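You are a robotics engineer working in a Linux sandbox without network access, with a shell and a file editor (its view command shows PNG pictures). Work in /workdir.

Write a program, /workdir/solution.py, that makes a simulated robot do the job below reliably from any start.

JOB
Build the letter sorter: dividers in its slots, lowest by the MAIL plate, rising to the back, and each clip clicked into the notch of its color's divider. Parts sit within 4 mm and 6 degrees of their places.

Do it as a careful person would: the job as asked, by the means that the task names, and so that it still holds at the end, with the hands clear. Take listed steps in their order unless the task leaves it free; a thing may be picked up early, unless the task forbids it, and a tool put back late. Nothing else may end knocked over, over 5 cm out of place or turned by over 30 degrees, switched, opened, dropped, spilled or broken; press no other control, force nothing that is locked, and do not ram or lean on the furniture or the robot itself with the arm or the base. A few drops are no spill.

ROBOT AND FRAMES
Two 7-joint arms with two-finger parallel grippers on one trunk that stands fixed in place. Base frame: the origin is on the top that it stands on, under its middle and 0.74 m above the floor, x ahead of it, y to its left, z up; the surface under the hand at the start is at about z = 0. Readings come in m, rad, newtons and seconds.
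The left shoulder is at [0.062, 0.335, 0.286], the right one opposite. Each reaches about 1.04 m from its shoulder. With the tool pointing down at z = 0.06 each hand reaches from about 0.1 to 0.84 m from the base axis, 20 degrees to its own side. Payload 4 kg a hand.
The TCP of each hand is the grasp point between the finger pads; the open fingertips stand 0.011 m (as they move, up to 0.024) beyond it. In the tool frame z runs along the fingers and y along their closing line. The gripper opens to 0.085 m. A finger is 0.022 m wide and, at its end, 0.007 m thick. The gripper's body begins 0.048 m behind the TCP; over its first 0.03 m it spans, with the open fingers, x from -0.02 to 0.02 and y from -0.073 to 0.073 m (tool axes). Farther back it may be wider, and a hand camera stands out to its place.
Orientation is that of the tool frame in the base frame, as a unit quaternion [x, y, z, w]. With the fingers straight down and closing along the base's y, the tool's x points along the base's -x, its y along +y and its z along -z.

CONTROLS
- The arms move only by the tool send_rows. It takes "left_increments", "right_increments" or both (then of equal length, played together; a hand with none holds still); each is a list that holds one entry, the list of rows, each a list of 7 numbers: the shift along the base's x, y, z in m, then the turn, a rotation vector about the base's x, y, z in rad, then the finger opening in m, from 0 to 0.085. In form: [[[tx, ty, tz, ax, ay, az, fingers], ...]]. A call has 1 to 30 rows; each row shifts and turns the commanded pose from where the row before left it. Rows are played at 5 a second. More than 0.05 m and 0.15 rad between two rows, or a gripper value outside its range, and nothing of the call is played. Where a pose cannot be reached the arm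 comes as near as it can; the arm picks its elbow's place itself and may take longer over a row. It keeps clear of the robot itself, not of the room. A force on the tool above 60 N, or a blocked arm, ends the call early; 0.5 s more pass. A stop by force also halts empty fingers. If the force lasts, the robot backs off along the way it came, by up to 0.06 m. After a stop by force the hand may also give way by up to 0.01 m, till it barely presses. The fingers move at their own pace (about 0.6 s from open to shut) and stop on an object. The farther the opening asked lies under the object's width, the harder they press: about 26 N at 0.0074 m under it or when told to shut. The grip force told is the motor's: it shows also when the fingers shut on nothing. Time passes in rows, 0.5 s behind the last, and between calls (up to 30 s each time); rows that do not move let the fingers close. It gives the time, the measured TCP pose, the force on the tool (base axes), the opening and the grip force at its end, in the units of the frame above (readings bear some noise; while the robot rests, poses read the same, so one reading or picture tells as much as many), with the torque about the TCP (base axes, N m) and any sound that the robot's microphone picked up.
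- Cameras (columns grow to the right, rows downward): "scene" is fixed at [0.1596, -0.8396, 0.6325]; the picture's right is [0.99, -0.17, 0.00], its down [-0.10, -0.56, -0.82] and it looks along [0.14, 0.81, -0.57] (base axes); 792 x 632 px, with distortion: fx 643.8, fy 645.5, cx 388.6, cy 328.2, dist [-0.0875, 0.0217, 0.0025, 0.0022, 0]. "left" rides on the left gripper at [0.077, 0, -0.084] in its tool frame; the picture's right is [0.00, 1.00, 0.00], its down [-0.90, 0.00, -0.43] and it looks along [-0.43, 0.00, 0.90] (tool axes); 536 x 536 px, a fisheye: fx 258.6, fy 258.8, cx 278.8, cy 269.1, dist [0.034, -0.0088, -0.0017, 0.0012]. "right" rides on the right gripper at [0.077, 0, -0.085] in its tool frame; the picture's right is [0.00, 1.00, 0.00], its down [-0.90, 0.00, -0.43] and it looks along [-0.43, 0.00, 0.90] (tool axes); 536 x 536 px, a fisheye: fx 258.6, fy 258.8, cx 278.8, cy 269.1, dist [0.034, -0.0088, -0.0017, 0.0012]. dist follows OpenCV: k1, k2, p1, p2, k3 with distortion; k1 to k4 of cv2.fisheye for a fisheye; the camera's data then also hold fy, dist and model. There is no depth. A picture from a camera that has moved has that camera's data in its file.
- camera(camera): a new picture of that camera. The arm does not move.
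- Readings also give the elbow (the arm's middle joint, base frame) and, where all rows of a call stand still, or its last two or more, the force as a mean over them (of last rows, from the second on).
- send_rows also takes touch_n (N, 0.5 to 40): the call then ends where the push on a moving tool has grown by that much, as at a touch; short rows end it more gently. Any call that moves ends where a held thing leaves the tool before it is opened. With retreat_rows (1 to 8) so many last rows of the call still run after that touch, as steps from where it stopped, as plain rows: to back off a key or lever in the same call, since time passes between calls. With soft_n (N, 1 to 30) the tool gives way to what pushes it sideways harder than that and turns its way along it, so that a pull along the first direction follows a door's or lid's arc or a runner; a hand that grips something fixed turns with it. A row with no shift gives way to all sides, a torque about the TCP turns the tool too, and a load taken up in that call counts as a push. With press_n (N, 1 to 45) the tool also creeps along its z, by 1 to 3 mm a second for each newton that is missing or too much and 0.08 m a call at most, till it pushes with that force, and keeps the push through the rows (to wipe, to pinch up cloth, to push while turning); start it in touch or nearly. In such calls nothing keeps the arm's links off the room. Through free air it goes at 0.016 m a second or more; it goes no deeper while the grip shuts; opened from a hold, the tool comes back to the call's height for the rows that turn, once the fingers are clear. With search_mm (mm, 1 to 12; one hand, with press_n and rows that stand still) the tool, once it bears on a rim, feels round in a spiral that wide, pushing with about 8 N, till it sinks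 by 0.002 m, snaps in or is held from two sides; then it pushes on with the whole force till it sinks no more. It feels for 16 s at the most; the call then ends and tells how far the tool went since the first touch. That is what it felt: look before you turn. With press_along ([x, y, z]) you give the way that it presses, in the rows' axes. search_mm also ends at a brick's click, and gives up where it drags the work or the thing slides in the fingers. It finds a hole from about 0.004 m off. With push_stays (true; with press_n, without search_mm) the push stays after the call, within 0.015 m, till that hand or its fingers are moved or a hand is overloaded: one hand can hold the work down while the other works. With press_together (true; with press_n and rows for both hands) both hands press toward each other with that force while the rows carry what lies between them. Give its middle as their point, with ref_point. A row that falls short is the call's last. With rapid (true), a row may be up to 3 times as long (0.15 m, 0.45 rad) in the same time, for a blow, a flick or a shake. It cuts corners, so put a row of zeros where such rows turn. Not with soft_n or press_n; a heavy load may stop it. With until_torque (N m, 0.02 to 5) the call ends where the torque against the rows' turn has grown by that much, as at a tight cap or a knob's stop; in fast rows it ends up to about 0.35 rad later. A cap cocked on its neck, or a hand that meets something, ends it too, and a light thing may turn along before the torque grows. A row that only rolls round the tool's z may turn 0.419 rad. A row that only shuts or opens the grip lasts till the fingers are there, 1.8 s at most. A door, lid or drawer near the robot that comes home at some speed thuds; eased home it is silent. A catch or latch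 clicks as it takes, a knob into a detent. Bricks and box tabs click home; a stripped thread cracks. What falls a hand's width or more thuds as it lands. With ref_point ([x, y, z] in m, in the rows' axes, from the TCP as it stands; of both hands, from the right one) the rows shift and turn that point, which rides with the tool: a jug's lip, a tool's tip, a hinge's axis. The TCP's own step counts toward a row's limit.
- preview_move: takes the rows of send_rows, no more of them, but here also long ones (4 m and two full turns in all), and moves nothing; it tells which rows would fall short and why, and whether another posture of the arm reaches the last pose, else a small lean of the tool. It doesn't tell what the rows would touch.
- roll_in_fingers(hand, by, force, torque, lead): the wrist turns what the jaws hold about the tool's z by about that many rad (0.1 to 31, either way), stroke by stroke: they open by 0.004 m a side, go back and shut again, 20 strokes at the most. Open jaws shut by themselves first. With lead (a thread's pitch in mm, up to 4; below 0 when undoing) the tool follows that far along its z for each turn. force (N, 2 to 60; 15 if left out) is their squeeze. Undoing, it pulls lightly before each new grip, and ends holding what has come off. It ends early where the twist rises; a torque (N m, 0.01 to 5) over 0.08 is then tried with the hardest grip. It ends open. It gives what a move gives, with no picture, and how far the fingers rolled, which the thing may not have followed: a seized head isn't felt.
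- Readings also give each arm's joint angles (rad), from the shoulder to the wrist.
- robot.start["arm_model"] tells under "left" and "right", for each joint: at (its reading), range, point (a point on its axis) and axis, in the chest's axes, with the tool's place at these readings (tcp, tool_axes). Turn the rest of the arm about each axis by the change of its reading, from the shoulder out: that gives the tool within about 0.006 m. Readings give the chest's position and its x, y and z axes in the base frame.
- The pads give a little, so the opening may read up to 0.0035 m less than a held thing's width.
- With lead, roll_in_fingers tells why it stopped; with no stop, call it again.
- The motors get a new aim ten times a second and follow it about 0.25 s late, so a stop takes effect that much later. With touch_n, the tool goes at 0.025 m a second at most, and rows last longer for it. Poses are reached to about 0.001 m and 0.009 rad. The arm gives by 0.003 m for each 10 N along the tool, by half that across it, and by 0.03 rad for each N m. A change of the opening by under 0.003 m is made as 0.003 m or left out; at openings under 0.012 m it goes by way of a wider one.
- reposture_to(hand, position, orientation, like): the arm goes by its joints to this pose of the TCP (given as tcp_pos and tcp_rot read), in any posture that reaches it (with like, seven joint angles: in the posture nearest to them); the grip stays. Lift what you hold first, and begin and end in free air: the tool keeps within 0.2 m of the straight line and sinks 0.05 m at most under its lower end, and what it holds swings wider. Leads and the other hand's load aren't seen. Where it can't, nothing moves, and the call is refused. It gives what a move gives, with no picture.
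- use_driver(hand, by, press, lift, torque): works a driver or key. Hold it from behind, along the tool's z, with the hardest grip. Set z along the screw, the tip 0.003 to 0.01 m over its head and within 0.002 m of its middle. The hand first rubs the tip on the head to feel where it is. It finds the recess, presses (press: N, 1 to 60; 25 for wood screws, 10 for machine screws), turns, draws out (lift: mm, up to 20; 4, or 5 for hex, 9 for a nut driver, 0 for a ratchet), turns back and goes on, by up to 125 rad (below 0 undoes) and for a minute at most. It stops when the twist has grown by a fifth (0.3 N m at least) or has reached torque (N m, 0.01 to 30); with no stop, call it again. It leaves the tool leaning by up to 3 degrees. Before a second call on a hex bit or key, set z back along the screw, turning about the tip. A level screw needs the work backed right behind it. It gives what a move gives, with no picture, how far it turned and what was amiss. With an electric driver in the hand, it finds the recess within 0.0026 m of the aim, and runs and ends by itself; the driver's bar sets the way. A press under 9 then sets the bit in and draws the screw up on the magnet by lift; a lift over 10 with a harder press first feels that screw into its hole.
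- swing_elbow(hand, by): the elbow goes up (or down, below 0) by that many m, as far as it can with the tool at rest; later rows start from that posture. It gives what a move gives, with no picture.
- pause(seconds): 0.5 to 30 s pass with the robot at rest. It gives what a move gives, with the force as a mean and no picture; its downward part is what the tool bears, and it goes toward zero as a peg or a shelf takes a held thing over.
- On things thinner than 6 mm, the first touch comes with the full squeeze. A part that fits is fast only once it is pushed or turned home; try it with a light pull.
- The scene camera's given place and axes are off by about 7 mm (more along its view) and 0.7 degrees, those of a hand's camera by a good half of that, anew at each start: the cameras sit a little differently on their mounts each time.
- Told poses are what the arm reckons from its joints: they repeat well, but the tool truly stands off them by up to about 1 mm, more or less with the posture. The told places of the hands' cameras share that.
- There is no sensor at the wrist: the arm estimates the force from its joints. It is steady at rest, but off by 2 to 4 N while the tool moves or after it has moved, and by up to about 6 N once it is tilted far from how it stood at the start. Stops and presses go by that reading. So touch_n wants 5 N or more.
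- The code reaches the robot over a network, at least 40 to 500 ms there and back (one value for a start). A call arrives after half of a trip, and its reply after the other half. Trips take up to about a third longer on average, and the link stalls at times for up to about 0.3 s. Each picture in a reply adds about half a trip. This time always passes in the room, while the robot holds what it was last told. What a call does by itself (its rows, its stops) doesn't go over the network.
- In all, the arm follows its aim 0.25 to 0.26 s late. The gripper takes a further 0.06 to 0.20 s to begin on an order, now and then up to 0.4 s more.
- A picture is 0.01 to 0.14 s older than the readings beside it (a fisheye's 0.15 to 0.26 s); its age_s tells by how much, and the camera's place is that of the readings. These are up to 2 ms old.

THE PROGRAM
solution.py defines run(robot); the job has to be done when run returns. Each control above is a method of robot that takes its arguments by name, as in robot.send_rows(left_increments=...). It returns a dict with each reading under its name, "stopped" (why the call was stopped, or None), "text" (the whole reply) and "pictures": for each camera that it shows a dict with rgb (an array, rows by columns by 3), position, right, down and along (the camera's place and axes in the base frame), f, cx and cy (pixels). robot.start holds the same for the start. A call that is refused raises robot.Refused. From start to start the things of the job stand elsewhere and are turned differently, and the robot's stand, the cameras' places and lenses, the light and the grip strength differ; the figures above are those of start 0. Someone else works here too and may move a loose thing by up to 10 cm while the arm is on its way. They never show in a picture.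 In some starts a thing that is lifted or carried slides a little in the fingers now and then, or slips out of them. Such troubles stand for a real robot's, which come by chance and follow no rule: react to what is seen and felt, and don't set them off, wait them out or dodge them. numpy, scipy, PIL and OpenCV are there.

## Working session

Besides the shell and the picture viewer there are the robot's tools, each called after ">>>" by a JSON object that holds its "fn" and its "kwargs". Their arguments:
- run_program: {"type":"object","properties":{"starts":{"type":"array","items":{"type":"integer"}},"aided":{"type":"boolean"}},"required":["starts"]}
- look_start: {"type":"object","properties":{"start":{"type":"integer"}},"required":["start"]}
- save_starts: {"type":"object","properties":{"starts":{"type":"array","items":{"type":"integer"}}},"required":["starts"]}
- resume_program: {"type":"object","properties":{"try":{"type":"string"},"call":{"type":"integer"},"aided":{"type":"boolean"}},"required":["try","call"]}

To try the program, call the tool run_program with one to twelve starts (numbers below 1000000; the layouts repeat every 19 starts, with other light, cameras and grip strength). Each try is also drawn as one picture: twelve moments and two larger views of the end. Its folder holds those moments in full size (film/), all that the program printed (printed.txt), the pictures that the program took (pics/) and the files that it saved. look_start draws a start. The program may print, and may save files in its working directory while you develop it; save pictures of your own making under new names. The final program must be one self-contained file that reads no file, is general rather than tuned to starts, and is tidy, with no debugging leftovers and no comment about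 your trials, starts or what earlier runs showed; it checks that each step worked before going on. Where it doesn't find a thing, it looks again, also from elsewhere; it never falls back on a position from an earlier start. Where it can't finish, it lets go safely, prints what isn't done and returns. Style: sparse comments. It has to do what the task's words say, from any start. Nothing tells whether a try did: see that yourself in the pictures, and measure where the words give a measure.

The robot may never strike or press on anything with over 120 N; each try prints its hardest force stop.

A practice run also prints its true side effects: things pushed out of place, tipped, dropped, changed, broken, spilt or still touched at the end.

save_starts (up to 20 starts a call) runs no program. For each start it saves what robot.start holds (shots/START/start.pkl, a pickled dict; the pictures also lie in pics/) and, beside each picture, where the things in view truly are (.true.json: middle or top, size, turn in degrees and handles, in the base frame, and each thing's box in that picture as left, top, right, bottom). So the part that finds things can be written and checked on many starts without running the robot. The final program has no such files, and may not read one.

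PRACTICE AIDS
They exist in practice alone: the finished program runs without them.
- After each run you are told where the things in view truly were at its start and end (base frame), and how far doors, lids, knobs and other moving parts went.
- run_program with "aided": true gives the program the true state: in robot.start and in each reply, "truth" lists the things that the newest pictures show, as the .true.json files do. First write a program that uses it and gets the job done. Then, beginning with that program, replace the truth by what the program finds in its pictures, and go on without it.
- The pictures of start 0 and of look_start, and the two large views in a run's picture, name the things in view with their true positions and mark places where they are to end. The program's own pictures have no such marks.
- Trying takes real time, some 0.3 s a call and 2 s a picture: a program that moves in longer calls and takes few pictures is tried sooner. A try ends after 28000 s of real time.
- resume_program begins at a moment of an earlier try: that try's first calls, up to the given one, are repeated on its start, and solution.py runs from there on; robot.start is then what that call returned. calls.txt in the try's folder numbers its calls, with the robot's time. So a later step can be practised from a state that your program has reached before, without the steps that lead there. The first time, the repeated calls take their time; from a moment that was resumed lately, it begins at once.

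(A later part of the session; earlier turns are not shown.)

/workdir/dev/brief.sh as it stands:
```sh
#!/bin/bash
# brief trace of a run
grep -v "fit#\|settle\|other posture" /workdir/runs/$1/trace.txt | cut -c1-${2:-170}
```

>>> {"fn": "run_program", "kwargs": {"starts": [0,3,7,9,10,12]}}

```text
start 0: the program crashed; ended at 898 s after 427 calls; force stops 0; side effects: none; picture: runs/017_start0/film.png
truly, at the start (base frame, m): red striped divider middle [0.203, -0.107, 0.038], turned -102.0 degrees; yellow striped divider middle [0.165, 0.323, 0.046], turned -89.0 degrees; green striped divider middle [0.225, 0.324, 0.054], turned -89.0 degrees; blue striped divider middle [0.261, -0.12, 0.062], turned -102.0 degrees; red label clip middle [0.252, -0.286, 0.007], turned 34.0 degrees; yellow label clip middle [0.171, -0.353, 0.007], turned 90.0 degrees; green label clip middle [0.25, -0.398, 0.007], turned 123.0 degrees; blue label clip middle [0.196, -0.269, 0.007], turned -107.0 degrees; button of the blue pen middle [0.423, -0.374, 0.121], slid to -0.0 (shut 0.0, open 0.006); button of the side black pen middle [0.397, -0.397, 0.12], slid to -0.0 (shut 0.0, open 0.006); button of the front black pen middle [0.352, -0.379, 0.127], slid to -0.0 (shut 0.0, open 0.006); button of the rear black pen middle [0.417, -0.334, 0.121], slid to -0.0 (shut 0.0, open 0.006); teal marker cap middle [0.397, -0.328, 0.117], turned -164.0 degrees; green highlighter cap middle [0.361, -0.345, 0.107], turned -163.0 degrees; blue pen middle [0.387, -0.372, 0.061], turned 152.0 degrees; black pen middle [0.397, -0.364, 0.06], turned 144.0 degrees
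truly, at the end (base frame, m): red striped divider middle [0.17, 0.09, 0.042], turned -90.0 degrees; yellow striped divider middle [0.198, 0.09, 0.05], turned 90.0 degrees; green striped divider middle [0.226, 0.09, 0.058], turned -90.0 degrees; blue striped divider middle [0.254, 0.09, 0.066], turned -90.0 degrees; red label clip middle [0.543, -0.452, 0.013], turned -90.0 degrees; yellow label clip middle [0.171, -0.353, 0.007], turned 90.0 degrees; green label clip middle [0.25, -0.398, 0.007], turned 123.0 degrees; blue label clip middle [0.196, -0.269, 0.007], turned -107.0 degrees; button of the blue pen middle [0.423, -0.374, 0.121], slid to -0.0 (shut 0.0, open 0.006); button of the side black pen middle [0.397, -0.397, 0.12], slid to -0.0 (shut 0.0, open 0.006); button of the rear black pen middle [0.417, -0.334, 0.121], slid to -0.0 (shut 0.0, open 0.006); blank sheet middle [0.626, -0.458, 0.0], its own corners [[0.484, -0.369, 0.0], [0.502, -0.571, 0.0], [0.768, -0.547, -0.009], [0.75, -0.345, -0.002]], 100% lying open; teal marker cap middle [0.397, -0.328, 0.117], turned -164.0 degrees; black pen middle [0.397, -0.364, 0.06], turned 144.0 degrees; blue pen middle [0.387, -0.372, 0.061], turned 152.0 degrees; button of the front black pen middle [0.352, -0.379, 0.127], slid to -0.0 (shut 0.0, open 0.006)
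truly, parts that move: button of the blue pen slides from 0 (shut) to 6 (open) mm: -0 at the start, -0 to -0 on the way, -0 at the end; button of the side black pen slides from 0 (shut) to 6 (open) mm: -0 at the start, -0 to -0 on the way, -0 at the end; button of the front black pen slides from 0 (shut) to 6 (open) mm: -0 at the start, -0 to -0 on the way, -0 at the end; button of the rear black pen slides from 0 (shut) to 6 (open) mm: -0 at the start, -0 to -0 on the way, -0 at the end; near louvred closet door turns from 0 (shut) to 75 (open) degrees: -0 at the start, -0 to -0 on the way, -0 at the end
 onward)
             ~~~~~~~~~~^^^^^^^^^^^^^^^^^^^^^^^^^^^^^^^^^^^^^^^^^^^^^
  File "solution.py", line 1567, in g
    if show: show(self, a, r, time.process_time() - c0)
             ~~~~^^^^^^^^^^^^^^^^^^^^^^^^^^^^^^^^^^^^^^
  File "solution.py", line 1576, in show_plans
    print('       plans %d cpu %.1f' % (len(r), cpu), [(round(float(p.cost),2), p.hand.name, np.round(six(p.grasp.pose)[:3]).tolist(), round(float(np.degrees(np.arccos(-(s.part.pose@p.grasp.pose)[2,2])))), np.round(p.goal[:3,3],2).tolist()) for p in r[:1]])
                                                                                                                                       ~~~~~^^^^^^^^^^^^^^^^^^^^^^^^^^^^^^^^^^^^^^^^^^^^^^^^^^^^^^^^^^^^^^^^
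ValueError: cannot convert float NaN to integer

cpu 83.639991543
Traceback (most recent call last):
  File "solution.py", line 1614, in run
    try: _run(robot)
         ~~~~^^^^^^^
  File "solution.py", line 1524, in run
    cell.work()
    ~~~~~~~~~^^
  File "solution.py", line 1511, in work
    self.mount_clip(clip, divider)
    ~~~~~~~~~~~~~~~^^^^^^^^^^^^^^^
  File "solution.py", line 1565, in g
    try: r = f(self, *a, **k)
             ~^^^^^^^^^^^^^^^
  File "solution.py", line 1441, in mount_clip
    plan = self.pick(clip, Planner(self, clip).clip_plans(divider), room)
                           ~~~~~~~~~~~~~~~~~~~~~~~~~~~~~~^^^^^^^^^
  File "solution.py", line 1188, in clip_plans
    plans += self.plans(shifting_grasps(clip.stands), goals, onward)
             ~~~~~~~~~~^^^^^^^^^^^^^^^^^^^^^^^^^^^^^^^^^^^^^^^^^^^^^
  File "solution.py", line 1567, in g
    if show: show(self, a, r, time.process_time() - c0)
             ~~~~^^^^^^^^^^^^^^^^^^^^^^^^^^^^^^^^^^^^^^
  File "solution.py", line 1576, in show_plans
    print('       plans %d cpu %.1f' % (len(r), cpu), [(round(float(p.cost),2), p.hand.name, np.round(six(p.grasp.pose)[:3]).tolist(), round(float(np.degrees(np.arccos(-(s.part.pose@p.grasp.pose)[2,2])))), np.round(p.goal[:3,3],2).tolist()) for p in r[:1]])
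                                                                                                                                       ~~~~~^^^^^^^^^^^^^^^^^^^^^^^^^^^^^^^^^^^^^^^^^^^^^^^^^^^^^^^^^^^^^^^^
ValueError: cannot convert float NaN to integer

start 3: the program ran to its end; ended at 1102 s after 533 calls; force stops 0; side effects: none; picture: runs/017_start3/film.png
truly, at the start (base frame, m): red striped divider middle [0.281, -0.176, 0.038], turned -88.0 degrees; yellow striped divider middle [0.208, 0.255, 0.046], turned -85.0 degrees; green striped divider middle [0.268, 0.26, 0.054], turned -85.0 degrees; blue striped divider middle [0.34, -0.173, 0.062], turned -88.0 degrees; red label clip middle [0.33, -0.308, 0.007], turned -108.0 degrees; yellow label clip middle [0.279, -0.375, 0.007], turned -121.0 degrees; green label clip middle [0.207, -0.411, 0.007], turned 53.0 degrees; blue label clip middle [0.207, -0.286, 0.013], turned -63.0 degrees; button of the rear black pen middle [0.467, -0.384, 0.121], slid to -0.0 (shut 0.0, open 0.006); button of the front black pen middle [0.402, -0.429, 0.127], slid to -0.0 (shut 0.0, open 0.006); teal marker cap middle [0.447, -0.378, 0.117], turned -164.0 degrees; button of the blue pen middle [0.473, -0.424, 0.121], slid to -0.0 (shut 0.0, open 0.006); button of the side black pen middle [0.447, -0.447, 0.12], slid to -0.0 (shut 0.0, open 0.006); green highlighter cap middle [0.411, -0.395, 0.107], turned -163.0 degrees; black pen middle [0.419, -0.404, 0.063], turned 170.0 degrees; black pen middle [0.447, -0.414, 0.06], turned 144.0 degrees
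truly, at the end (base frame, m): red striped divider middle [0.22, 0.04, 0.042], turned -90.0 degrees; yellow striped divider middle [0.248, 0.04, 0.05], turned -90.0 degrees; green striped divider middle [0.276, 0.04, 0.058], turned -90.0 degrees; blue striped divider middle [0.304, 0.04, 0.066], turned -90.0 degrees; red label clip middle [0.142, -0.064, 0.013], turned -4.0 degrees; yellow label clip middle [0.279, -0.375, 0.007], turned -121.0 degrees; green label clip middle [0.207, -0.411, 0.007], turned 53.0 degrees; blue label clip middle [0.207, -0.286, 0.013], turned -63.0 degrees; button of the front black pen middle [0.402, -0.429, 0.127], slid to -0.0 (shut 0.0, open 0.006); button of the side black pen middle [0.447, -0.447, 0.12], slid to -0.0 (shut 0.0, open 0.006); button of the blue pen middle [0.473, -0.424, 0.121], slid to -0.0 (shut 0.0, open 0.006); button of the rear black pen middle [0.467, -0.384, 0.121], slid to -0.0 (shut 0.0, open 0.006); teal marker cap middle [0.447, -0.378, 0.117], turned -164.0 degrees; green highlighter cap middle [0.411, -0.395, 0.107], turned -163.0 degrees; black pen middle [0.419, -0.404, 0.063], turned 170.0 degrees; blue pen middle [0.437, -0.422, 0.061], turned 152.0 degrees
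truly, parts that move: button of the rear black pen slides from 0 (shut) to 6 (open) mm: -0 at the start, -0 to -0 on the way, -0 at the end; button of the front black pen slides from 0 (shut) to 6 (open) mm: -0 at the start, -0 to -0 on the way, -0 at the end; button of the blue pen slides from 0 (shut) to 6 (open) mm: -0 at the start, -0 to -0 on the way, -0 at the end; button of the side black pen slides from 0 (shut) to 6 (open) mm: -0 at the start, -0 to -0 on the way, -0 at the end; near louvred closet door turns from 0 (shut) to 75 (open) degrees: -0 at the start, -0 to -0 on the way, -0 at the end
Looking again: the red clip does not come upright.
Looking again: the red clip does not come upright.
Looking again: the red clip is not where it was.
Not done: the red clip is not clicked on; the yellow clip is not clicked on; the green clip is not clicked on; the blue clip is not clicked on.
cpu 106.902776472

start 7: the program ran to its end; ended at 1197 s after 571 calls; force stops 0; side effects: none; picture: runs/017_start7/film.png
truly, at the start (base frame, m): red striped divider middle [0.163, -0.037, 0.038], turned -90.0 degrees; yellow striped divider middle [0.163, 0.393, 0.046], turned -92.0 degrees; green striped divider middle [0.222, 0.391, 0.054], turned -92.0 degrees; blue striped divider middle [0.223, -0.037, 0.062], turned -90.0 degrees; red label clip middle [0.28, -0.073, 0.007], turned 16.0 degrees; yellow label clip middle [0.176, -0.203, 0.007], turned 178.0 degrees; green label clip middle [0.28, -0.141, 0.007], turned 89.0 degrees; blue label clip middle [0.206, -0.156, 0.007], turned -176.0 degrees; teal marker cap middle [0.397, -0.228, 0.117], turned -164.0 degrees; button of the rear black pen middle [0.417, -0.234, 0.121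], slid to -0.0 (shut 0.0, open 0.006); green highlighter cap middle [0.361, -0.245, 0.107], turned -163.0 degrees; button of the front black pen middle [0.352, -0.279, 0.127], slid to -0.0 (shut 0.0, open 0.006); button of the blue pen middle [0.423, -0.274, 0.121], slid to -0.0 (shut 0.0, open 0.006); bank notice envelope middle [0.491, -0.008, 0.02], turned 179.0 degrees; black pen middle [0.369, -0.254, 0.063], turned 170.0 degrees; button of the side black pen middle [0.397, -0.297, 0.12], slid to -0.0 (shut 0.0, open 0.006)
truly, at the end (base frame, m): red striped divider middle [0.17, 0.19, 0.042], turned -90.0 degrees; yellow striped divider middle [0.198, 0.19, 0.05], turned 90.0 degrees; green striped divider middle [0.226, 0.19, 0.058], turned -90.0 degrees; blue striped divider middle [0.254, 0.19, 0.066], turned -90.0 degrees; red label clip middle [0.265, -0.216, 0.013], turned -150.0 degrees; yellow label clip middle [0.176, -0.203, 0.007], turned 178.0 degrees; green label clip middle [0.28, -0.141, 0.007], turned 89.0 degrees; blue label clip middle [0.206, -0.156, 0.007], turned -176.0 degrees; button of the side black pen middle [0.397, -0.297, 0.12], slid to -0.0 (shut 0.0, open 0.006); button of the blue pen middle [0.423, -0.274, 0.121], slid to -0.0 (shut 0.0, open 0.006); button of the front black pen middle [0.352, -0.279, 0.127], slid to -0.0 (shut 0.0, open 0.006); button of the rear black pen middle [0.417, -0.234, 0.121], slid to -0.0 (shut 0.0, open 0.006); teal marker cap middle [0.397, -0.228, 0.117], turned -165.0 degrees; green highlighter cap middle [0.361, -0.245, 0.107], turned -163.0 degrees; blue pen middle [0.387, -0.272, 0.061], turned 152.0 degrees; rose quartz stone middle [0.348, 0.607, 0.063], turned -85.0 degrees
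truly, parts that move: button of the rear black pen slides from 0 (shut) to 6 (open) mm: -0 at the start, -0 to -0 on the way, -0 at the end; button of the front black pen slides from 0 (shut) to 6 (open) mm: -0 at the start, -0 to -0 on the way, -0 at the end; button of the blue pen slides from 0 (shut) to 6 (open) mm: -0 at the start, -0 to -0 on the way, -0 at the end; button of the side black pen slides from 0 (shut) to 6 (open) mm: -0 at the start, -0 to -0 on the way, -0 at the end
Looking again: the red clip is not where it was.
Looking again: the red clip does not come upright.
Looking again: the red clip does not come upright.
Not done: the red clip is not clicked on; the yellow clip is not clicked on; the green clip is not clicked on; the blue clip is not clicked on.
cpu 98.466606163

start 9: the program ran to its end; ended at 1216 s after 565 calls; force stops 0; side effects: none; picture: runs/017_start9/film.png
truly, at the start (base frame, m): red striped divider middle [0.264, -0.111, 0.038], turned -85.0 degrees; yellow striped divider middle [0.215, 0.305, 0.046], turned -90.0 degrees; green striped divider middle [0.275, 0.305, 0.054], turned -90.0 degrees; blue striped divider middle [0.324, -0.105, 0.062], turned -85.0 degrees; red label clip middle [0.351, -0.299, 0.007], turned 33.0 degrees; yellow label clip middle [0.287, -0.262, 0.013], turned -107.0 degrees; green label clip middle [0.251, -0.326, 0.007], turned -11.0 degrees; blue label clip middle [0.226, -0.27, 0.013], turned -100.0 degrees; button of the rear black pen middle [0.467, -0.334, 0.121], slid to -0.0 (shut 0.0, open 0.006); teal marker cap middle [0.447, -0.328, 0.117], turned -164.0 degrees; button of the blue pen middle [0.473, -0.374, 0.121], slid to -0.0 (shut 0.0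, open 0.006); button of the front black pen middle [0.402, -0.379, 0.127], slid to -0.0 (shut 0.0, open 0.006); green highlighter cap middle [0.411, -0.345, 0.107], turned -163.0 degrees; button of the side black pen middle [0.447, -0.397, 0.12], slid to -0.0 (shut 0.0, open 0.006); black pen middle [0.419, -0.354, 0.063], turned 170.0 degrees; black pen middle [0.447, -0.364, 0.06], turned 144.0 degrees
truly, at the end (base frame, m): red striped divider middle [0.22, 0.09, 0.042], turned -90.0 degrees; yellow striped divider middle [0.248, 0.09, 0.05], turned -90.0 degrees; green striped divider middle [0.276, 0.09, 0.058], turned -90.0 degrees; blue striped divider middle [0.304, 0.09, 0.066], turned -90.0 degrees; red label clip middle [0.167, -0.145, 0.013], turned 0.0 degrees; yellow label clip middle [0.287, -0.262, 0.013], turned -107.0 degrees; green label clip middle [0.251, -0.326, 0.007], turned -11.0 degrees; blue label clip middle [0.226, -0.27, 0.013], turned -100.0 degrees; button of the front black pen middle [0.402, -0.379, 0.127], slid to -0.0 (shut 0.0, open 0.006); button of the side black pen middle [0.447, -0.397, 0.12], slid to -0.0 (shut 0.0, open 0.006); button of the blue pen middle [0.473, -0.374, 0.121], slid to -0.0 (shut 0.0, open 0.006); button of the rear black pen middle [0.467, -0.334, 0.121], slid to -0.0 (shut 0.0, open 0.006); teal marker cap middle [0.447, -0.328, 0.117], turned -165.0 degrees; green highlighter cap middle [0.411, -0.345, 0.107], turned -163.0 degrees; blue pen middle [0.437, -0.372, 0.061], turned 152.0 degrees; rose quartz stone middle [0.399, 0.507, 0.063], turned -85.0 degrees
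truly, parts that move: button of the rear black pen slides from 0 (shut) to 6 (open) mm: -0 at the start, -0 to -0 on the way, -0 at the end; button of the blue pen slides from 0 (shut) to 6 (open) mm: -0 at the start, -0 to -0 on the way, -0 at the end; button of the front black pen slides from 0 (shut) to 6 (open) mm: -0 at the start, -0 to -0 on the way, -0 at the end; button of the side black pen slides from 0 (shut) to 6 (open) mm: -0 at the start, -0 to -0 on the way, -0 at the end; near louvred closet door turns from 0 (shut) to 75 (open) degrees: -0 at the start, -0 to -0 on the way, -0 at the end
Looking again: the red clip is not where it was.
Looking again: the red clip does not come upright.
Looking again: the red clip does not come upright.
Not done: the red clip is not clicked on; the yellow clip is not clicked on; the green clip is not clicked on; the blue clip is not clicked on.
cpu 104.817020887

start 10: the program ran to its end; ended at 1096 s after 551 calls; force stops 0; side effects: none; picture: runs/017_start10/film.png
truly, at the start (base frame, m): red striped divider middle [0.236, -0.073, 0.038], turned -69.0 degrees; yellow striped divider middle [0.212, 0.35, 0.046], turned -91.0 degrees; green striped divider middle [0.272, 0.349, 0.054], turned -91.0 degrees; blue striped divider middle [0.292, -0.051, 0.062], turned -69.0 degrees; red label clip middle [0.319, -0.2, 0.007], turned -42.0 degrees; yellow label clip middle [0.295, -0.298, 0.007], turned -36.0 degrees; green label clip middle [0.224, -0.331, 0.007], turned 79.0 degrees; blue label clip middle [0.223, -0.211, 0.007], turned 29.0 degrees; teal marker cap middle [0.447, -0.278, 0.117], turned -164.0 degrees; button of the rear black pen middle [0.467, -0.284, 0.121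], slid to -0.0 (shut 0.0, open 0.006); green highlighter cap middle [0.411, -0.295, 0.107], turned -163.0 degrees; button of the front black pen middle [0.402, -0.329, 0.127], slid to -0.0 (shut 0.0, open 0.006); button of the blue pen middle [0.473, -0.324, 0.121], slid to -0.0 (shut 0.0, open 0.006); button of the side black pen middle [0.447, -0.347, 0.12], slid to -0.0 (shut 0.0, open 0.006); black pen middle [0.419, -0.304, 0.063], turned 170.0 degrees; black pen middle [0.447, -0.314, 0.06], turned 144.0 degrees
truly, at the end (base frame, m): red striped divider middle [0.221, 0.142, 0.042], turned -89.0 degrees; yellow striped divider middle [0.249, 0.142, 0.05], turned -89.0 degrees; green striped divider middle [0.277, 0.144, 0.058], turned -89.0 degrees; blue striped divider middle [0.305, 0.144, 0.066], turned -89.0 degrees; red label clip middle [0.164, -0.17, 0.013], turned 0.0 degrees; yellow label clip middle [0.295, -0.298, 0.007], turned -36.0 degrees; green label clip middle [0.224, -0.331, 0.007], turned 79.0 degrees; blue label clip middle [0.223, -0.211, 0.007], turned 29.0 degrees; button of the side black pen middle [0.447, -0.347, 0.12], slid to -0.0 (shut 0.0, open 0.006); button of the front black pen middle [0.402, -0.329, 0.127], slid to -0.0 (shut 0.0, open 0.006); button of the blue pen middle [0.473, -0.324, 0.121], slid to -0.0 (shut 0.0, open 0.006); button of the rear black pen middle [0.467, -0.284, 0.121], slid to -0.0 (shut 0.0, open 0.006); green highlighter cap middle [0.411, -0.295, 0.107], turned -163.0 degrees; teal marker cap middle [0.447, -0.278, 0.117], turned -165.0 degrees; rose quartz stone middle [0.399, 0.557, 0.063], turned -85.0 degrees; blue pen middle [0.437, -0.322, 0.061], turned 152.0 degrees
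truly, parts that move: button of the rear black pen slides from 0 (shut) to 6 (open) mm: -0 at the start, -0 to -0 on the way, -0 at the end; button of the front black pen slides from 0 (shut) to 6 (open) mm: -0 at the start, -0 to -0 on the way, -0 at the end; button of the blue pen slides from 0 (shut) to 6 (open) mm: -0 at the start, -0 to -0 on the way, -0 at the end; button of the side black pen slides from 0 (shut) to 6 (open) mm: -0 at the start, -0 to -0 on the way, -0 at the end; near louvred closet door turns from 0 (shut) to 75 (open) degrees: -0 at the start, -0 to -0 on the way, -0 at the end
Looking again: the red clip is not where it was.
Looking again: the red clip does not come upright.
Looking again: the red clip does not come upright.
Not done: the red clip is not clicked on; the yellow clip is not clicked on; the green clip is not clicked on; the blue clip is not clicked on.
cpu 100.664292945

start 12: the program ran to its end; ended at 1323 s after 642 calls; force stops 0; side effects: none; picture: runs/017_start12/film.png
truly, at the start (base frame, m): red striped divider middle [0.258, -0.086, 0.038], turned -95.0 degrees; yellow striped divider middle [0.211, 0.383, 0.046], turned -90.0 degrees; green striped divider middle [0.271, 0.382, 0.054], turned -90.0 degrees; blue striped divider middle [0.317, -0.091, 0.062], turned -95.0 degrees; red label clip middle [0.324, -0.279, 0.007], turned 120.0 degrees; yellow label clip middle [0.275, -0.293, 0.013], turned -95.0 degrees; green label clip middle [0.212, -0.353, 0.007], turned 162.0 degrees; blue label clip middle [0.267, -0.22, 0.013], turned -86.0 degrees; button of the rear black pen middle [0.467, -0.284, 0.121], slid to -0.0 (shut 0.0, open 0.006); teal marker cap middle [0.447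, -0.278, 0.117], turned -164.0 degrees; button of the blue pen middle [0.473, -0.324, 0.121], slid to -0.0 (shut 0.0, open 0.006); button of the front black pen middle [0.402, -0.329, 0.127], slid to -0.0 (shut 0.0, open 0.006); button of the side black pen middle [0.447, -0.347, 0.12], slid to -0.0 (shut 0.0, open 0.006); green highlighter cap middle [0.411, -0.295, 0.107], turned -163.0 degrees; black pen middle [0.447, -0.314, 0.06], turned 144.0 degrees; black pen middle [0.419, -0.304, 0.063], turned 170.0 degrees
truly, at the end (base frame, m): red striped divider middle [0.22, 0.143, 0.042], turned -89.0 degrees; yellow striped divider middle [0.248, 0.144, 0.05], turned -89.0 degrees; green striped divider middle [0.276, 0.144, 0.058], turned -89.0 degrees; blue striped divider middle [0.304, 0.145, 0.066], turned -89.0 degrees; red label clip middle [0.164, -0.056, 0.013], turned 0.0 degrees; yellow label clip middle [0.275, -0.293, 0.013], turned -95.0 degrees; green label clip middle [0.212, -0.353, 0.007], turned 162.0 degrees; blue label clip middle [0.267, -0.22, 0.013], turned -86.0 degrees; button of the side black pen middle [0.447, -0.347, 0.12], slid to -0.0 (shut 0.0, open 0.006); button of the front black pen middle [0.402, -0.329, 0.127], slid to -0.0 (shut 0.0, open 0.006); button of the blue pen middle [0.473, -0.324, 0.121], slid to -0.0 (shut 0.0, open 0.006); button of the rear black pen middle [0.467, -0.284, 0.121], slid to -0.0 (shut 0.0, open 0.006); green highlighter cap middle [0.411, -0.295, 0.107], turned -163.0 degrees; teal marker cap middle [0.447, -0.278, 0.117], turned -165.0 degrees; rose quartz stone middle [0.399, 0.557, 0.063], turned -85.0 degrees; blue pen middle [0.437, -0.322, 0.061], turned 152.0 degrees
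truly, parts that move: button of the rear black pen slides from 0 (shut) to 6 (open) mm: -0 at the start, -0 to -0 on the way, -0 at the end; button of the blue pen slides from 0 (shut) to 6 (open) mm: -0 at the start, -0 to -0 on the way, -0 at the end; button of the front black pen slides from 0 (shut) to 6 (open) mm: -0 at the start, -0 to -0 on the way, -0 at the end; button of the side black pen slides from 0 (shut) to 6 (open) mm: -0 at the start, -0 to -0 on the way, -0 at the end; near louvred closet door turns from 0 (shut) to 75 (open) degrees: -0 at the start, -0 to -0 on the way, -0 at the end
Looking again: the red clip does not come upright.
Looking again: the red clip does not come upright.
Looking again: the red clip does not come upright.
Not done: the red clip is not clicked on; the yellow clip is not clicked on; the green clip is not clicked on; the blue clip is not clicked on.
cpu 117.212510663
```

```bash
cd /workdir && dev/brief.sh 017_start3 200 | head -150
```

```text
   143 calibrated views..16 [[-0.1, -0.23, -7.05, -0.48, -0.19, -0.04], [2.63, -3.86, -11.64, -0.04, 0.31, -0.09]] [-1.  0. -0.]
   143 surveyed cpu 25 views..16 corr [[-0.1, -0.2, -7.1, -0.5, -0.2, -0.0], [2.6, -3.9, -11.6, -0.0, 0.3, -0.1]]
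        base  [262.   40.6   0.2] yaw -89.9 up [ 0. -0.  1.] []
        red divider 0.065 [ 280.7 -175.7   70.4] yaw 92.3 up [-0.  0.  1.] []
        yellow divider 0.081 [208.  254.5  86.9] yaw 95.4 up [0. 0. 1.] []
        green divider 0.097 [267.4 260.1 102.8] yaw 95.4 up [0. 0. 1.] []
        blue divider 0.113 [ 340.6 -173.4  118.4] yaw 92.4 up [ 0. -0.  1.] []
        red clip  [ 329.9 -307.8    6.9] yaw -108.7 up [-0.  1.  0.] []
        yellow clip  [ 279.  -375.3    6.8] yaw -121.0 up [-0.  1.  0.] []
        green clip  [ 207.9 -410.6    7.1] yaw 52.8 up [0. 1. 0.] []
        blue clip  [ 207.3 -285.7   12.5] yaw 116.0 up [0. 0. 1.] []
   143 seat_divider red divider
       plans 92 cpu 0.5 [(0.71, 'left', [0.0, 0.0, 3.0], 0, [0.22, 0.04, 0.07])]
       grip left 0.0041 22.1 [0.0, 0.1, -0.6]
   186 bring left base
       held [1.4, 0.0, 2.5, -0.0, -179.9, -0.0] corr [1.37, -3.85, -11.65, -0.04, 0.58, 0.09]
       feel 17.5 of 23.0 off [0.8, 0.9, 0.0] 
       in slot True
   216 seat_divider yellow divider
       plans 166 cpu 0.9 [(0.41, 'right', [0.0, 0.0, 3.0], 0, [0.25, 0.04, 0.09])]
       grip right 0.0041 22.4 [-0.2, 0.8, 0.5]
   246 bring right base
       held [-0.3, 0.0, 3.4, 180.0, 0.0, 0.6] corr [-1.28, -0.23, -7.05, -0.48, 0.08, -0.01]
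       feel 17.8 of 23.0 off [-0.1, 0.1, -0.1] 
       in slot True
   279 seat_divider green divider
       plans 239 cpu 1.0 [(0.42, 'right', [0.0, 0.0, 3.0], 0, [0.28, 0.04, 0.11])]
       grip right 0.0041 22.3 [-1.4, 1.5, 1.3]
   301 bring right base
       no look left [0.46 0.08 0.19]
       no look left [0.47 0.14 0.2 ]
       held [0.3, -0.0, 2.9, -180.0, 0.0, -0.2] corr [-1.43, -0.23, -7.05, -0.48, 0.13, -0.07]
       feel 17.2 of 23.0 off [-0.6, -0.3, 0.2] 
       in slot True
   329 seat_divider blue divider
       plans 346 cpu 1.7 [(0.41, 'right', [0.0, 0.0, 3.0], 0, [0.3, 0.04, 0.12])]
       grip right 0.0041 23.0 [-1.6, -0.6, 1.0]
   359 bring right base
       no look left [0.46 0.08 0.19]
       no look left [0.47 0.14 0.2 ]
       held [-1.2, 0.0, 4.4, 0.0, 179.9, -0.0] corr [-2.01, -0.23, -7.04, -0.48, 0.28, -0.23]
       feel 19.6 of 23.0 off [-0.4, 0.6, -1.5] 
       in slot True
   388 back_off 
   454 surveyed cpu 10 views..49 corr [[-2.0, -0.2, -7.0, -0.5, 0.3, -0.2], [1.4, -3.9, -11.7, -0.0, 0.6, 0.1]]
        base  [261.5  39.9   0.8] yaw -90.1 up [-0. -0.  1.] ['red divider', 'yellow divider', 'green divider', 'blue divider']
        red divider 0.065 [219.9  40.1  74.8] yaw 89.7 up [0. 0. 1.] []
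        yellow divider 0.081 [247.8  39.8  90.8] yaw 90.1 up [0. 0. 1.] []
        green divider 0.097 [275.3  39.8 106.8] yaw 89.7 up [0. 0. 1.] []
        blue divider 0.113 [303.6  39.7 122.7] yaw 89.9 up [0. 0. 1.] []
        red clip  [ 330.1 -308.2    6.2] yaw -107.2 up [-0.  1. -0.] []
        yellow clip  [ 279.  -376.     6.7] yaw -120.6 up [ 0.  1. -0.] []
        green clip  [ 208.4 -411.8    7.3] yaw 53.6 up [-0.  1.  0.] []
        blue clip  [ 207.4 -287.2   12.5] yaw 117.0 up [-0.  0.  1.] []
   454 mount_clip red clip red divider
       plans 0 cpu 0.0 []
       plans 24 cpu 0.9 [(2.22, 'left', [-6.0, 22.0, 0.0], 15, [0.16, -0.17, 0.01])]
       grip left 0.0251 26.2 [-0.5, -2.3, 0.6]
   497 set_down left
       feel 32.4 of 40.0  
       plans 8 cpu 0.4 [(0.64, 'right', [0.0, 19.0, 15.0], 45, [0.16, -0.17, 0.01])]
       grip right 0.04 25.7 [-3.6, 1.0, -1.2]
   554 set_down right
       feel 29.3 of 40.0  
       plans 0 cpu 0.0 []
       plans 22 cpu 1.6 [(2.0, 'left', [0.0, 0.0, 15.0], 0, [0.2, -0.19, 0.01])]
       grip left 0.0135 26.1 [-0.8, -1.3, 0.6]
   609 set_down left
       feel 30.8 of 40.0  
       plans 0 cpu 0.0 []
       plans 26 cpu 1.7 [(2.0, 'left', [0.0, 0.0, 15.0], 0, [0.2, -0.19, 0.01])]
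       grip left 0.0135 25.7 [0.0, -0.7, -0.2]
   649 set_down left
       feel 31.9 of 40.0  
       plans 0 cpu 0.0 []
       plans 26 cpu 1.9 [(2.0, 'left', [0.0, 0.0, 15.0], 0, [0.2, -0.19, 0.01])]
       grip left 0.0135 25.7 [0.5, -0.6, -1.1]
   688 set_down left
       feel 31.2 of 40.0  
Looking again: the red clip does not come upright.
   704 back_off 
   791 surveyed cpu 11 views..68 corr [[-2.0, -0.2, -7.0, -0.5, 0.3, -0.2], [1.4, -3.9, -11.7, -0.0, 0.6, 0.1]]
        base  [261.3  40.1   0.9] yaw -90.1 up [-0. -0.  1.] ['red divider', 'yellow divider', 'green divider', 'blue divider']
        red divider 0.065 [219.7  40.2  75. ] yaw 89.8 up [0. 0. 1.] []
        yellow divider 0.081 [247.5  39.9  90.9] yaw 89.9 up [0. 0. 1.] []
        green divider 0.097 [275.5  39.9 106.8] yaw 89.9 up [0. 0. 1.] []
        blue divider 0.113 [303.8  39.7 122.8] yaw 90.0 up [0. 0. 1.] []
        red clip  [ 199.5 -195.9   13.6] yaw 0.6 up [0. 0. 1.] []
        yellow clip  [ 278.6 -376.     6.5] yaw -120.9 up [-0.  1. -0.] []
        green clip  [ 208.4 -411.3    7.2] yaw 53.8 up [-0.  1. -0.] []
        blue clip  [ 207.1 -287.1   12.5] yaw 115.1 up [0. 0. 1.] []
   791 mount_clip red clip red divider
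       plans 0 cpu 0.1 []
       plans 26 cpu 1.9 [(2.0, 'left', [0.0, 0.0, 15.0], 0, [0.16, -0.11, 0.01])]
       grip left 0.0135 25.8 [-0.6, -1.0, -1.7]
   832 set_down left
       feel 29.1 of 40.0  
       plans 0 cpu 0.1 []
       plans 23 cpu 1.4 [(2.0, 'left', [0.0, 0.0, 15.0], 0, [0.16, -0.11, 0.01])]
       grip left 0.0135 25.3 [-0.9, 0.2, -1.4]
   871 set_down left
       feel 30.4 of 40.0  
       plans 0 cpu 0.0 []
       plans 23 cpu 1.4 [(2.0, 'left', [0.0, 0.0, 15.0], 0, [0.16, -0.11, 0.01])]
       grip left 0.0135 26.0 [0.1, 0.1, 0.8]
   908 set_down left
       feel 31.2 of 40.0  
       plans 0 cpu 0.1 []
       plans 23 cpu 1.4 [(2.0, 'left', [0.0, 0.0, 15.0], 0, [0.16, -0.11, 0.01])]
       grip left 0.0135 26.0 [0.4, -0.3, -0.8]
   948 set_down left
       feel 30.4 of 40.0  
       plans 0 cpu 0.0 []
       plans 23 cpu 1.3 [(2.0, 'left', [0.0, 0.0, 15.0], 0, [0.16, -0.11, 0.01])]
       grip left 0.0135 25.8 [-0.3, -0.3, -0.5]
   987 set_down left
       feel 30.7 of 40.0  
Looking again: the red clip does not come upright.
  1001 back_off 
  1066 surveyed cpu 10 views..87 corr [[-2.0, -0.2, -7.0, -0.5, 0.3, -0.2], [1.4, -3.9, -11.7, -0.0, 0.6, 0.1]]
        base  [261.3  39.7   0.8] yaw -90.0 up [-0. -0.  1.] ['red divider', 'yellow divider', 'green divider', 'blue divider']
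        red divider 0.065 [219.4  39.6  74.9] yaw 89.9 up [0. 0. 1.] []
        yellow divider 0.081 [247.7  39.5  90.8] yaw 90.1 up [0. 0. 1.] []
        green divider 0.097 [275.5  39.5 106.8] yaw 89.9 up [0. 0. 1.] []
        blue divider 0.113 [303.6  39.5 122.7] yaw 89.9 up [0. 0. 1.] []
        red clip  [ 163.5 -115.5   12.5] yaw -2.3 up [0. 0. 1.] []
        yellow clip  [ 278.9 -376.1    6.7] yaw -120.4 up [-0.  1.  0.] []
        green clip  [ 207.7 -411.9    7.2] yaw 53.6 up [-0.  1. -0.] []
        blue clip  [ 206.9 -287.9   12.9] yaw 115.6 up [-0.  0.  1.] []
  1066 mount_clip red clip red divider
       plans 0 cpu 0.1 []
       plans 23 cpu 1.4 [(2.0, 'left', [0.0, 0.0, 15.0], 0, [0.2, -0.18, 0.01])]
Looking again: the red clip is not where it was.
  1094 back_off 
Not done: the red clip is not clicked on; the yellow clip is not clicked on; the green clip is not clicked on; the blue clip is not clicked on.
cpu 106.902776472
```

```bash
cd /workdir && for s in 0 7 9 10 12; do echo == $s; dev/brief.sh 017_start$s 150 | grep -E "feel|search|in slot|Looking|SLIP|held|no travel|refused|cannot" | head -32; done; cat dev/t12.py dev/off.py
```

```text
== 0
       held [-4.3, 0.0, 2.8, -179.0, -0.0, 18.7] corr [-3.0, 3.4, -7.17, -0.1, 0.16, -0.18]
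       feel 17.0 of 23.0 off [0.6, -0.2, 0.3] 
       in slot True
       held [-51.4, 0.0, 15.1, -0.0, -167.8, -0.0] corr [-3.5, 3.39, -7.17, -0.1, 0.25, -0.02]
       feel 17.6 of 23.0 off [0.0, -0.1, -0.3] 
       in slot True
       held [2.5, -0.0, 6.7, 178.9, 0.0, 19.8] corr [-3.03, 3.39, -7.17, -0.1, 0.14, -0.03]
       feel 16.5 of 23.0 off [0.0, -0.6, 0.7] 
       in slot True
       held [3.6, 0.0, 3.4, -0.0, -179.8, -0.0] corr [3.19, -1.78, 1.98, -0.36, 0.71, -0.6]
       feel 5.6 of 23.0 off [-0.2, 0.6, 12.3] 
       search 12.9 off [-1.9, -0.0, -0.7]  it sank and bears again, or is held from two sides; the commanded pose is now the measured one
       in slot True
       feel 31.4 of 40.0  
       feel 29.1 of 40.0  
       feel 30.5 of 40.0  
       feel 29.7 of 40.0  
       feel 30.8 of 40.0  
Looking again: the red clip does not come upright.
       feel 31.3 of 40.0  
       feel 30.2 of 40.0  
ValueError: cannot convert float NaN to integer
== 7
       held [-2.1, 0.0, 4.5, -180.0, 0.0, -0.7] corr [-5.22, -1.42, 6.17, -0.07, 0.72, -0.13]
       feel 18.4 of 23.0 off [-0.6, 0.5, -1.0] 
       in slot True
       held [-40.4, -0.0, 20.5, -176.2, 0.0, 36.9] corr [-0.3, 2.86, 6.82, 0.2, 0.18, -0.37]
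       feel 3.5 of 23.0 off [0.3, -0.1, 13.4] 
       search 10.2 off [2.7, -1.3, 5.5]  it sank and bears again, or is held from two sides; the commanded pose is now the measured one
       held [-40.5, -0.0, 17.5, -177.3, 0.0, 31.2] corr [-0.26, 2.86, 6.82, 0.2, 0.17, -0.4]
       feel 17.4 of 23.0 off [0.4, -1.0, 0.2] 
       in slot True
       held [7.7, -0.0, 6.0, -176.1, -0.0, -37.4] corr [-5.41, -1.43, 6.17, -0.07, 0.75, 0.02]
       feel 16.8 of 23.0 off [-0.4, -0.2, 0.8] 
       in slot True
       held [0.8, 0.0, 6.9, 0.0, 179.8, 0.0] corr [-4.99, -1.42, 6.16, -0.07, 0.65, -0.05]
       feel 18.5 of 23.0 off [-0.8, 0.1, -0.6] 
       in slot True
       feel 31.1 of 40.0  
Looking again: the red clip is not where it was.
       feel 30.4 of 40.0  
       feel 30.9 of 40.0  
       feel 31.3 of 40.0  
       feel 30.2 of 40.0  
       feel 30.8 of 40.0  
Looking again: the red clip does not come upright.
       feel 31.1 of 40.0  
       feel 31.2 of 40.0  
       feel 31.0 of 40.0  
       feel 31.3 of 40.0  
       feel 31.1 of 40.0  
Looking again: the red clip does not come upright.
== 9
       held [-0.1, 0.0, 2.6, -0.0, -179.9, 0.0] corr [0.08, 2.03, -0.56, 0.2, 0.55, -0.08]
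       feel 18.4 of 23.0 off [-0.2, 0.7, 0.5] 
       in slot True
       held [3.8, -0.0, 3.3, -179.0, -0.0, -19.1] corr [0.56, 2.03, -0.56, 0.2, 0.45, -0.2]
       feel 17.8 of 23.0 off [-0.2, 0.4, -0.2] 
       in slot True
       held [-4.0, 0.0, 3.0, -0.0, -167.6, 0.0] corr [0.03, 2.03, -0.56, 0.2, 0.58, -0.2]
       feel 2.0 of 23.0 off [0.5, 0.2, 14.9] 
       search 14.0 off [-1.0, 1.3, 0.9]   it sank and bears again, or is held from two sides; the commanded pose is now the measured one
       in slot True
       held [0.5, 0.0, 4.1, 0.0, -179.9, 0.0] corr [-0.23, 2.03, -0.56, 0.2, 0.64, -0.24]
       feel 18.0 of 23.0 off [-0.6, 0.4, -0.8] 
       in slot True
       refused left [ 1.31  0.93  0.24  0.94 -0.5   0.84 -2.53]
       refused left [ 1.31  0.93  0.24  0.94 -0.5   0.84 -2.53]
       feel 31.0 of 40.0  
       feel 30.7 of 40.0  
Looking again: the red clip is not where it was.
       feel 30.4 of 40.0  
       feel 30.0 of 40.0  
       feel 30.8 of 40.0  
       feel 30.4 of 40.0  
       feel 30.4 of 40.0  
Looking again: the red clip does not come upright.
       feel 32.3 of 40.0  
       feel 31.5 of 40.0  
       feel 30.6 of 40.0  
       feel 30.9 of 40.0  
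       feel 30.1 of 40.0  
Looking again: the red clip does not come upright.
== 10
       held [-0.7, 0.0, 1.5, -0.0, -179.2, 0.0] corr [-0.97, -1.4, 2.71, -0.32, 0.5, 0.24]
       feel 3.7 of 23.0 off [-1.5, 0.0, 14.0] 
       search 6.7 off [2.6, 0.5, 7.3]   it sank and bears again, or is held from two sides; the commanded pose is now the measured one
       held [0.9, 0.0, 0.8, 0.0, 176.6, -0.0] corr [-1.05, -1.4, 2.71, -0.32, 0.52, 0.22]
       feel 16.6 of 23.0 off [0.2, 0.7, 0.2] 
       in slot True
       held [4.3, -0.0, 4.0, -179.1, 0.0, -18.0] corr [-0.81, -1.4, 2.71, -0.32, 0.47, 0.16]
       feel 16.5 of 23.0 off [1.1, 0.1, 0.1] 
       in slot True
       held [3.1, -0.0, 5.3, -179.0, -0.0, -19.3] corr [-0.77, -1.4, 2.71, -0.32, 0.46, 0.12]
       feel 3.5 of 23.0 off [-0.5, 0.3, 13.3] 
       search 13.9 off [0.9, 0.1, -0.7]   it sank and bears again, or is held from two sides; the commanded pose is now the measured one
       in slot True
       held [1.7, 0.0, 3.8, -0.0, -179.8, 0.0] corr [1.39, -2.65, 2.25, -0.24, 0.58, 0.26]
       feel 5.3 of 23.0 off [-0.0, 0.7, 11.9] 
       search 12.9 off [-4.8, 2.0, -1.0]  
       in slot True
Looking again: the red clip is not where it was.
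       feel 31.6 of 40.0  
       feel 30.0 of 40.0  
       feel 31.3 of 40.0  
       feel 31.1 of 40.0  
       feel 30.8 of 40.0  
Looking again: the red clip does not come upright.
       feel 30.7 of 40.0  
       feel 30.4 of 40.0  
       feel 31.1 of 40.0  
       feel 30.1 of 40.0  
       feel 30.1 of 40.0  
Looking again: the red clip does not come upright.
== 12
       held [2.2, 0.0, 2.3, -0.0, -179.5, 0.0] corr [0.27, -3.88, 1.61, -0.28, -0.03, 0.19]
       feel 3.0 of 23.0 off [-0.8, 0.1, 14.2] 
       search 13.5 off [0.5, 0.1, 0.7]   it sank and bears again, or is held from two sides; the commanded pose is now the measured one
       in slot True
       held [5.8, 0.0, 3.8, -176.1, -0.0, -37.5] corr [0.18, -3.89, 1.61, -0.28, 0.02, -0.01]
       feel 17.6 of 23.0 off [0.6, 0.0, 0.7] 
       in slot True
       held [-7.1, 0.0, 5.1, -0.0, -155.4, 0.0] corr [0.25, -3.89, 1.61, -0.28, -0.0, 0.0]
       feel 4.5 of 23.0 off [0.7, 0.2, 13.5] 
       search 13.5 off [-3.6, 0.5, -0.0]  
       in slot True
       held [0.1, 0.0, 5.3, -0.0, 179.5, 0.0] corr [0.9, -0.51, 3.68, -0.12, 0.19, -0.24]
       feel 18.7 of 23.0 off [-0.5, 0.7, -0.7] 
       in slot True
       feel 30.4 of 40.0  
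       feel 28.7 of 40.0  
       feel 30.4 of 40.0  
       feel 30.3 of 40.0  
       feel 30.5 of 40.0  
Looking again: the red clip does not come upright.
       feel 29.2 of 40.0  
       feel 30.6 of 40.0  
       feel 30.5 of 40.0  
       feel 30.6 of 40.0  
       feel 30.7 of 40.0  
Looking again: the red clip does not come upright.
       feel 30.0 of 40.0  
       feel 30.6 of 40.0  
       feel 30.7 of 40.0  
       feel 32.0 of 40.0  
       feel 30.3 of 40.0  
Looking again: the red clip does not come upright.
exec(open('/workdir/dev/rep.py').read())
def mid(v,x,z,lo,hi):
    ys=np.arange(lo,hi,0.00005)
    def prof(sg,d): return np.mean([v.sample(v.project(carry(v.tool,np.c_[np.full(len(ys),x),sg*ys+d,np.full(len(ys),z+dz)]))[None])[0].mean(-1) for dz in (-.001,0,.001)],0)
    out=[]
    for sg in (1,-1):
        g=np.abs(ndimage.gaussian_filter1d(prof(sg,0),4,order=1)); out.append(ys[g.argmax()])
    return (out[0]-out[1])/2*1000,(out[0]+out[1])/2*1000
for s in range(1,7):
    L=Log('015_start%d'%s); N=len(L.D['views'])
    for hn in ('right','left'):
        corr=[v for v in L.D['views'] if v['hand']==hn][-1]['corr']; A=[];B=[]
        for n,vv in enumerate(L.D['views']):
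            if vv['hand']!=hn: continue
            w=vv['reply'][hn+'_gripper_width']
            if w>0.08 and len(A)<12:
                v=L.view(n); v.hand.correction=corr; A.append(mid(v,0.011,fingertip(0.085)-0.004,0.046,0.056))
            if w<0.006:
                v=L.view(n); v.hand.correction=corr; B.append(mid(v,0.011,fingertip(0.004)-0.004,0.006,0.013))
        print(s,hn,'open',np.median(A,0),'closed',np.median(B,0) if B else '',len(B))
import glob, pickle, sys, os, json
from cam import tile, grid
for f in sorted(glob.glob('/workdir/src/[1-8]_*.py')): exec(compile(open(f).read(),f,'exec'))
np.set_printoptions(precision=2,suppress=True,linewidth=200)
class FakeRobot:
    class Refused(Exception): pass
class FakeCell:
    def __init__(s,start):
        s.robot=FakeRobot(); s.robot.start=start; s.reply=start; s.hands=[Hand('right',s),Hand('left',s)]
def load_survey(f):
    D=pickle.load(open(f,'rb')); st=dict(D['start'],pictures=D['startpics'])
    c=FakeCell(st); H={h.name:h for h in c.hands}; V=[]
    for v in D['views']:
        c.reply=v['reply']; w=View(v['pic'],H[v['hand']]); w.tag=v['tag']; V.append(w)
    T={t['name']:t for v in D['views'] for t in v['reply'].get('truth',[])}
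    T.update({t['name']:t for t in D['truth']})
    return c,V,T
SURVEYS=sorted(glob.glob('/workdir/runs/00[67]*/data.pkl'))
def u8(v): return np.clip(v.rgb*200,0,255).astype(np.uint8)
def draw(view,parts,scene,zoom=3,size=None,paints=None):
    os_=[Outline(view,p,scene,paints) for p in parts]; os_=[o for o in os_ if len(o.local)]
    im=cv2.resize(u8(view),None,fx=zoom,fy=zoom,interpolation=cv2.INTER_CUBIC)
    pts=[]
    for o in os_:
        o.measure(3)
        uv=(view.project(o.points)+0.5)*zoom-0.5; pts.append(uv)
        for p,f,m in zip(uv,o.found,o.miss):
            cv2.circle(im,(int(p[0]*16),int(p[1]*16)),14,(0,255,255) if f and abs(m)<1.5 else (255,0,255),-1,cv2.LINE_AA,4)
    if size:
        c=np.vstack(pts).mean(0).astype(int) if pts else np.array(im.shape[:2])//2
        im=np.pad(im,((size,size),(size,size),(0,0)))[c[1]+size//2:c[1]+size+size//2,c[0]+size//2:c[0]+size+size//2]
    return im
def six(p): return np.r_[p[:3,3]*1000,np.degrees(Rotation.from_matrix(p[:3,:3]).as_rotvec())]
def true_base(T):
    b=T['letter sorter base']; return shift(b['centre'][0],b['centre'][1],0)@turn(Z,b['yaw'])
def DEBUG(*a): pass
def calibrate(c,V,T):
    for h in c.hands:
        base=Base(true_base(T)); W=[v for v in V if v.tag=='calib' and v.hand is h]
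        fit(W,[base],[],{base:leeway((10,10,0),(0,0,5)),h:leeway(4,0.4)},14)
    return base
def err(part,t):
    c=part.box()[0][:3,3]; return 'd',(c-t['centre'])*1000,'%.1f'%((heading(part.pose)-t['yaw']+90)%180-90)
```

```bash
cd /workdir && for s in 3 7 9 10; do echo == $s; grep -B7 -A16 "is not where" runs/017_start$s/trace.txt | cut -c1-190 | grep -v "divider 0\.\|yellow\|green\|blue"; done
```

```text
== 3
  1066 mount_clip red clip red divider
       plans 0 cpu 0.1 []
       plans 23 cpu 1.4 [(2.0, 'left', [0.0, 0.0, 15.0], 0, [0.2, -0.18, 0.01])]
      fit#60 [88] red clip 0.78 [0.5, 0.7, -0.2, -0.0, -0.0, 1.8]
      fit#61 [89] red clip 0.00 [-0.0, 0.0, -0.0, 0.0, -0.0, 0.0]
Looking again: the red clip is not where it was.
  1094 back_off 
cpu 106.902776472
== 7
       grip left 0.0247 26.5 [1.0, -0.1, 0.8]
   526 set_down left
       settle [0.0, 0.1, -0.2, 0.2, -0.5, 0.3]
       feel 31.1 of 40.0  
       plans 8 cpu 0.4 [(0.48, 'left', [0.0, 18.0, 16.0], 52, [0.24, -0.27, 0.01])]
      fit#47 [54] red clip 0.91 [-1.0, -0.2, -0.5, 0.0, -0.2, 0.0]
      fit#48 [55] red clip 0.00 [-0.0, 0.0, 0.0, -0.0, -0.0, -0.0]
Looking again: the red clip is not where it was.
   572 back_off 
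       other posture right [-0.63 -0.01 -0.13  2.01 -0.    1.14 -2.65] [-0.45 -0.01  0.03  2.02  0.    1.14 -2.65]
   663 surveyed cpu 10 views..64 corr [[-5.0, -1.4, 6.2, -0.1, 0.7, -0.1], [-0.3, 2.9, 6.8, 0.2, 0.2, -0.4]]
        red clip  [ 246.1 -218.5    5.8] yaw -179.5 up [-0.  1.  0.] []
   663 mount_clip red clip red divider
       plans 8 cpu 0.4 [(0.81, 'right', [0.0, 19.0, 15.0], 45, [0.23, -0.29, 0.01])]
      fit#49 [65] red clip 0.91 [-0.7, 0.0, -0.1, -0.0, -0.1, -0.0]
      fit#50 [66] red clip 0.91 [-0.9, -0.4, -0.2, 0.0, -0.3, 0.0]
== 9
   550 set_down right
       settle [-0.3, 0.1, 0.3, -0.1, 0.0, -0.2]
       feel 30.7 of 40.0  
       plans 0 cpu 0.0 []
       plans 14 cpu 1.2 [(2.48, 'right', [-6.0, 0.0, 17.0], 15, [0.33, -0.46, 0.01])]
      fit#44 [54] red clip 0.77 [0.2, -0.1, -0.1, 0.0, 0.0, 0.1]
      fit#45 [55] red clip 0.00 [-0.0, -0.0, 0.0, -0.0, 0.0, 0.0]
Looking again: the red clip is not where it was.
   599 back_off 
       other posture right [-0.62 -0.01 -0.13  2.02 -0.    1.14 -2.65] [-0.37 -0.02  0.12  2.02  0.    1.14 -2.65]
   691 surveyed cpu 10 views..64 corr [[-0.2, 2.0, -0.6, 0.2, 0.6, -0.2], [-1.6, -0.1, -2.0, 0.0, -0.0, 0.4]]
        red clip  [ 227.4 -424.4   12.9] yaw 149.4 up [-0.  0.  1.] []
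   691 mount_clip red clip red divider
       plans 0 cpu 0.0 []
       plans 10 cpu 0.8 [(2.31, 'right', [-12.0, 0.0, 17.0], 30, [0.16, -0.17, 0.01])]
      fit#46 [65] red clip 0.82 [0.5, -0.2, -0.2, 0.0, 0.0, 0.2]
== 10
   460 mount_clip red clip red divider
       plans 0 cpu 0.0 []
       plans 29 cpu 1.0 [(2.05, 'left', [0.0, 19.0, 0.0], 0, [0.16, -0.14, 0.01])]
      fit#45 [52] red clip 0.89 [1.1, -0.2, 0.1, -0.0, -0.1, 0.0]
      fit#46 [53] red clip 0.00 [-0.0, -0.0, 0.0, 0.0, 0.0, 0.0]
Looking again: the red clip is not where it was.
   489 back_off 
       other posture right [-0.62 -0.01 -0.13  2.02 -0.    1.14 -2.65] [-0.39 -0.02  0.1   2.02  0.    1.14 -2.65]
   576 surveyed cpu 9 views..62 corr [[-0.8, -1.4, 2.7, -0.3, 0.5, 0.1], [1.4, -2.7, 2.3, -0.2, 0.6, 0.3]]
        red clip  [ 364.1 -274.3    6.6] yaw -42.6 up [-0.  1. -0.] []
   576 mount_clip red clip red divider
       plans 0 cpu 0.0 []
       plans 6 cpu 0.2 [(2.43, 'left', [-12.0, 22.0, 0.0], 30, [0.32, -0.19, 0.01])]
      fit#47 [63] red clip 0.86 [1.0, -0.4, -0.0, -0.0, -0.4, -0.0]
```

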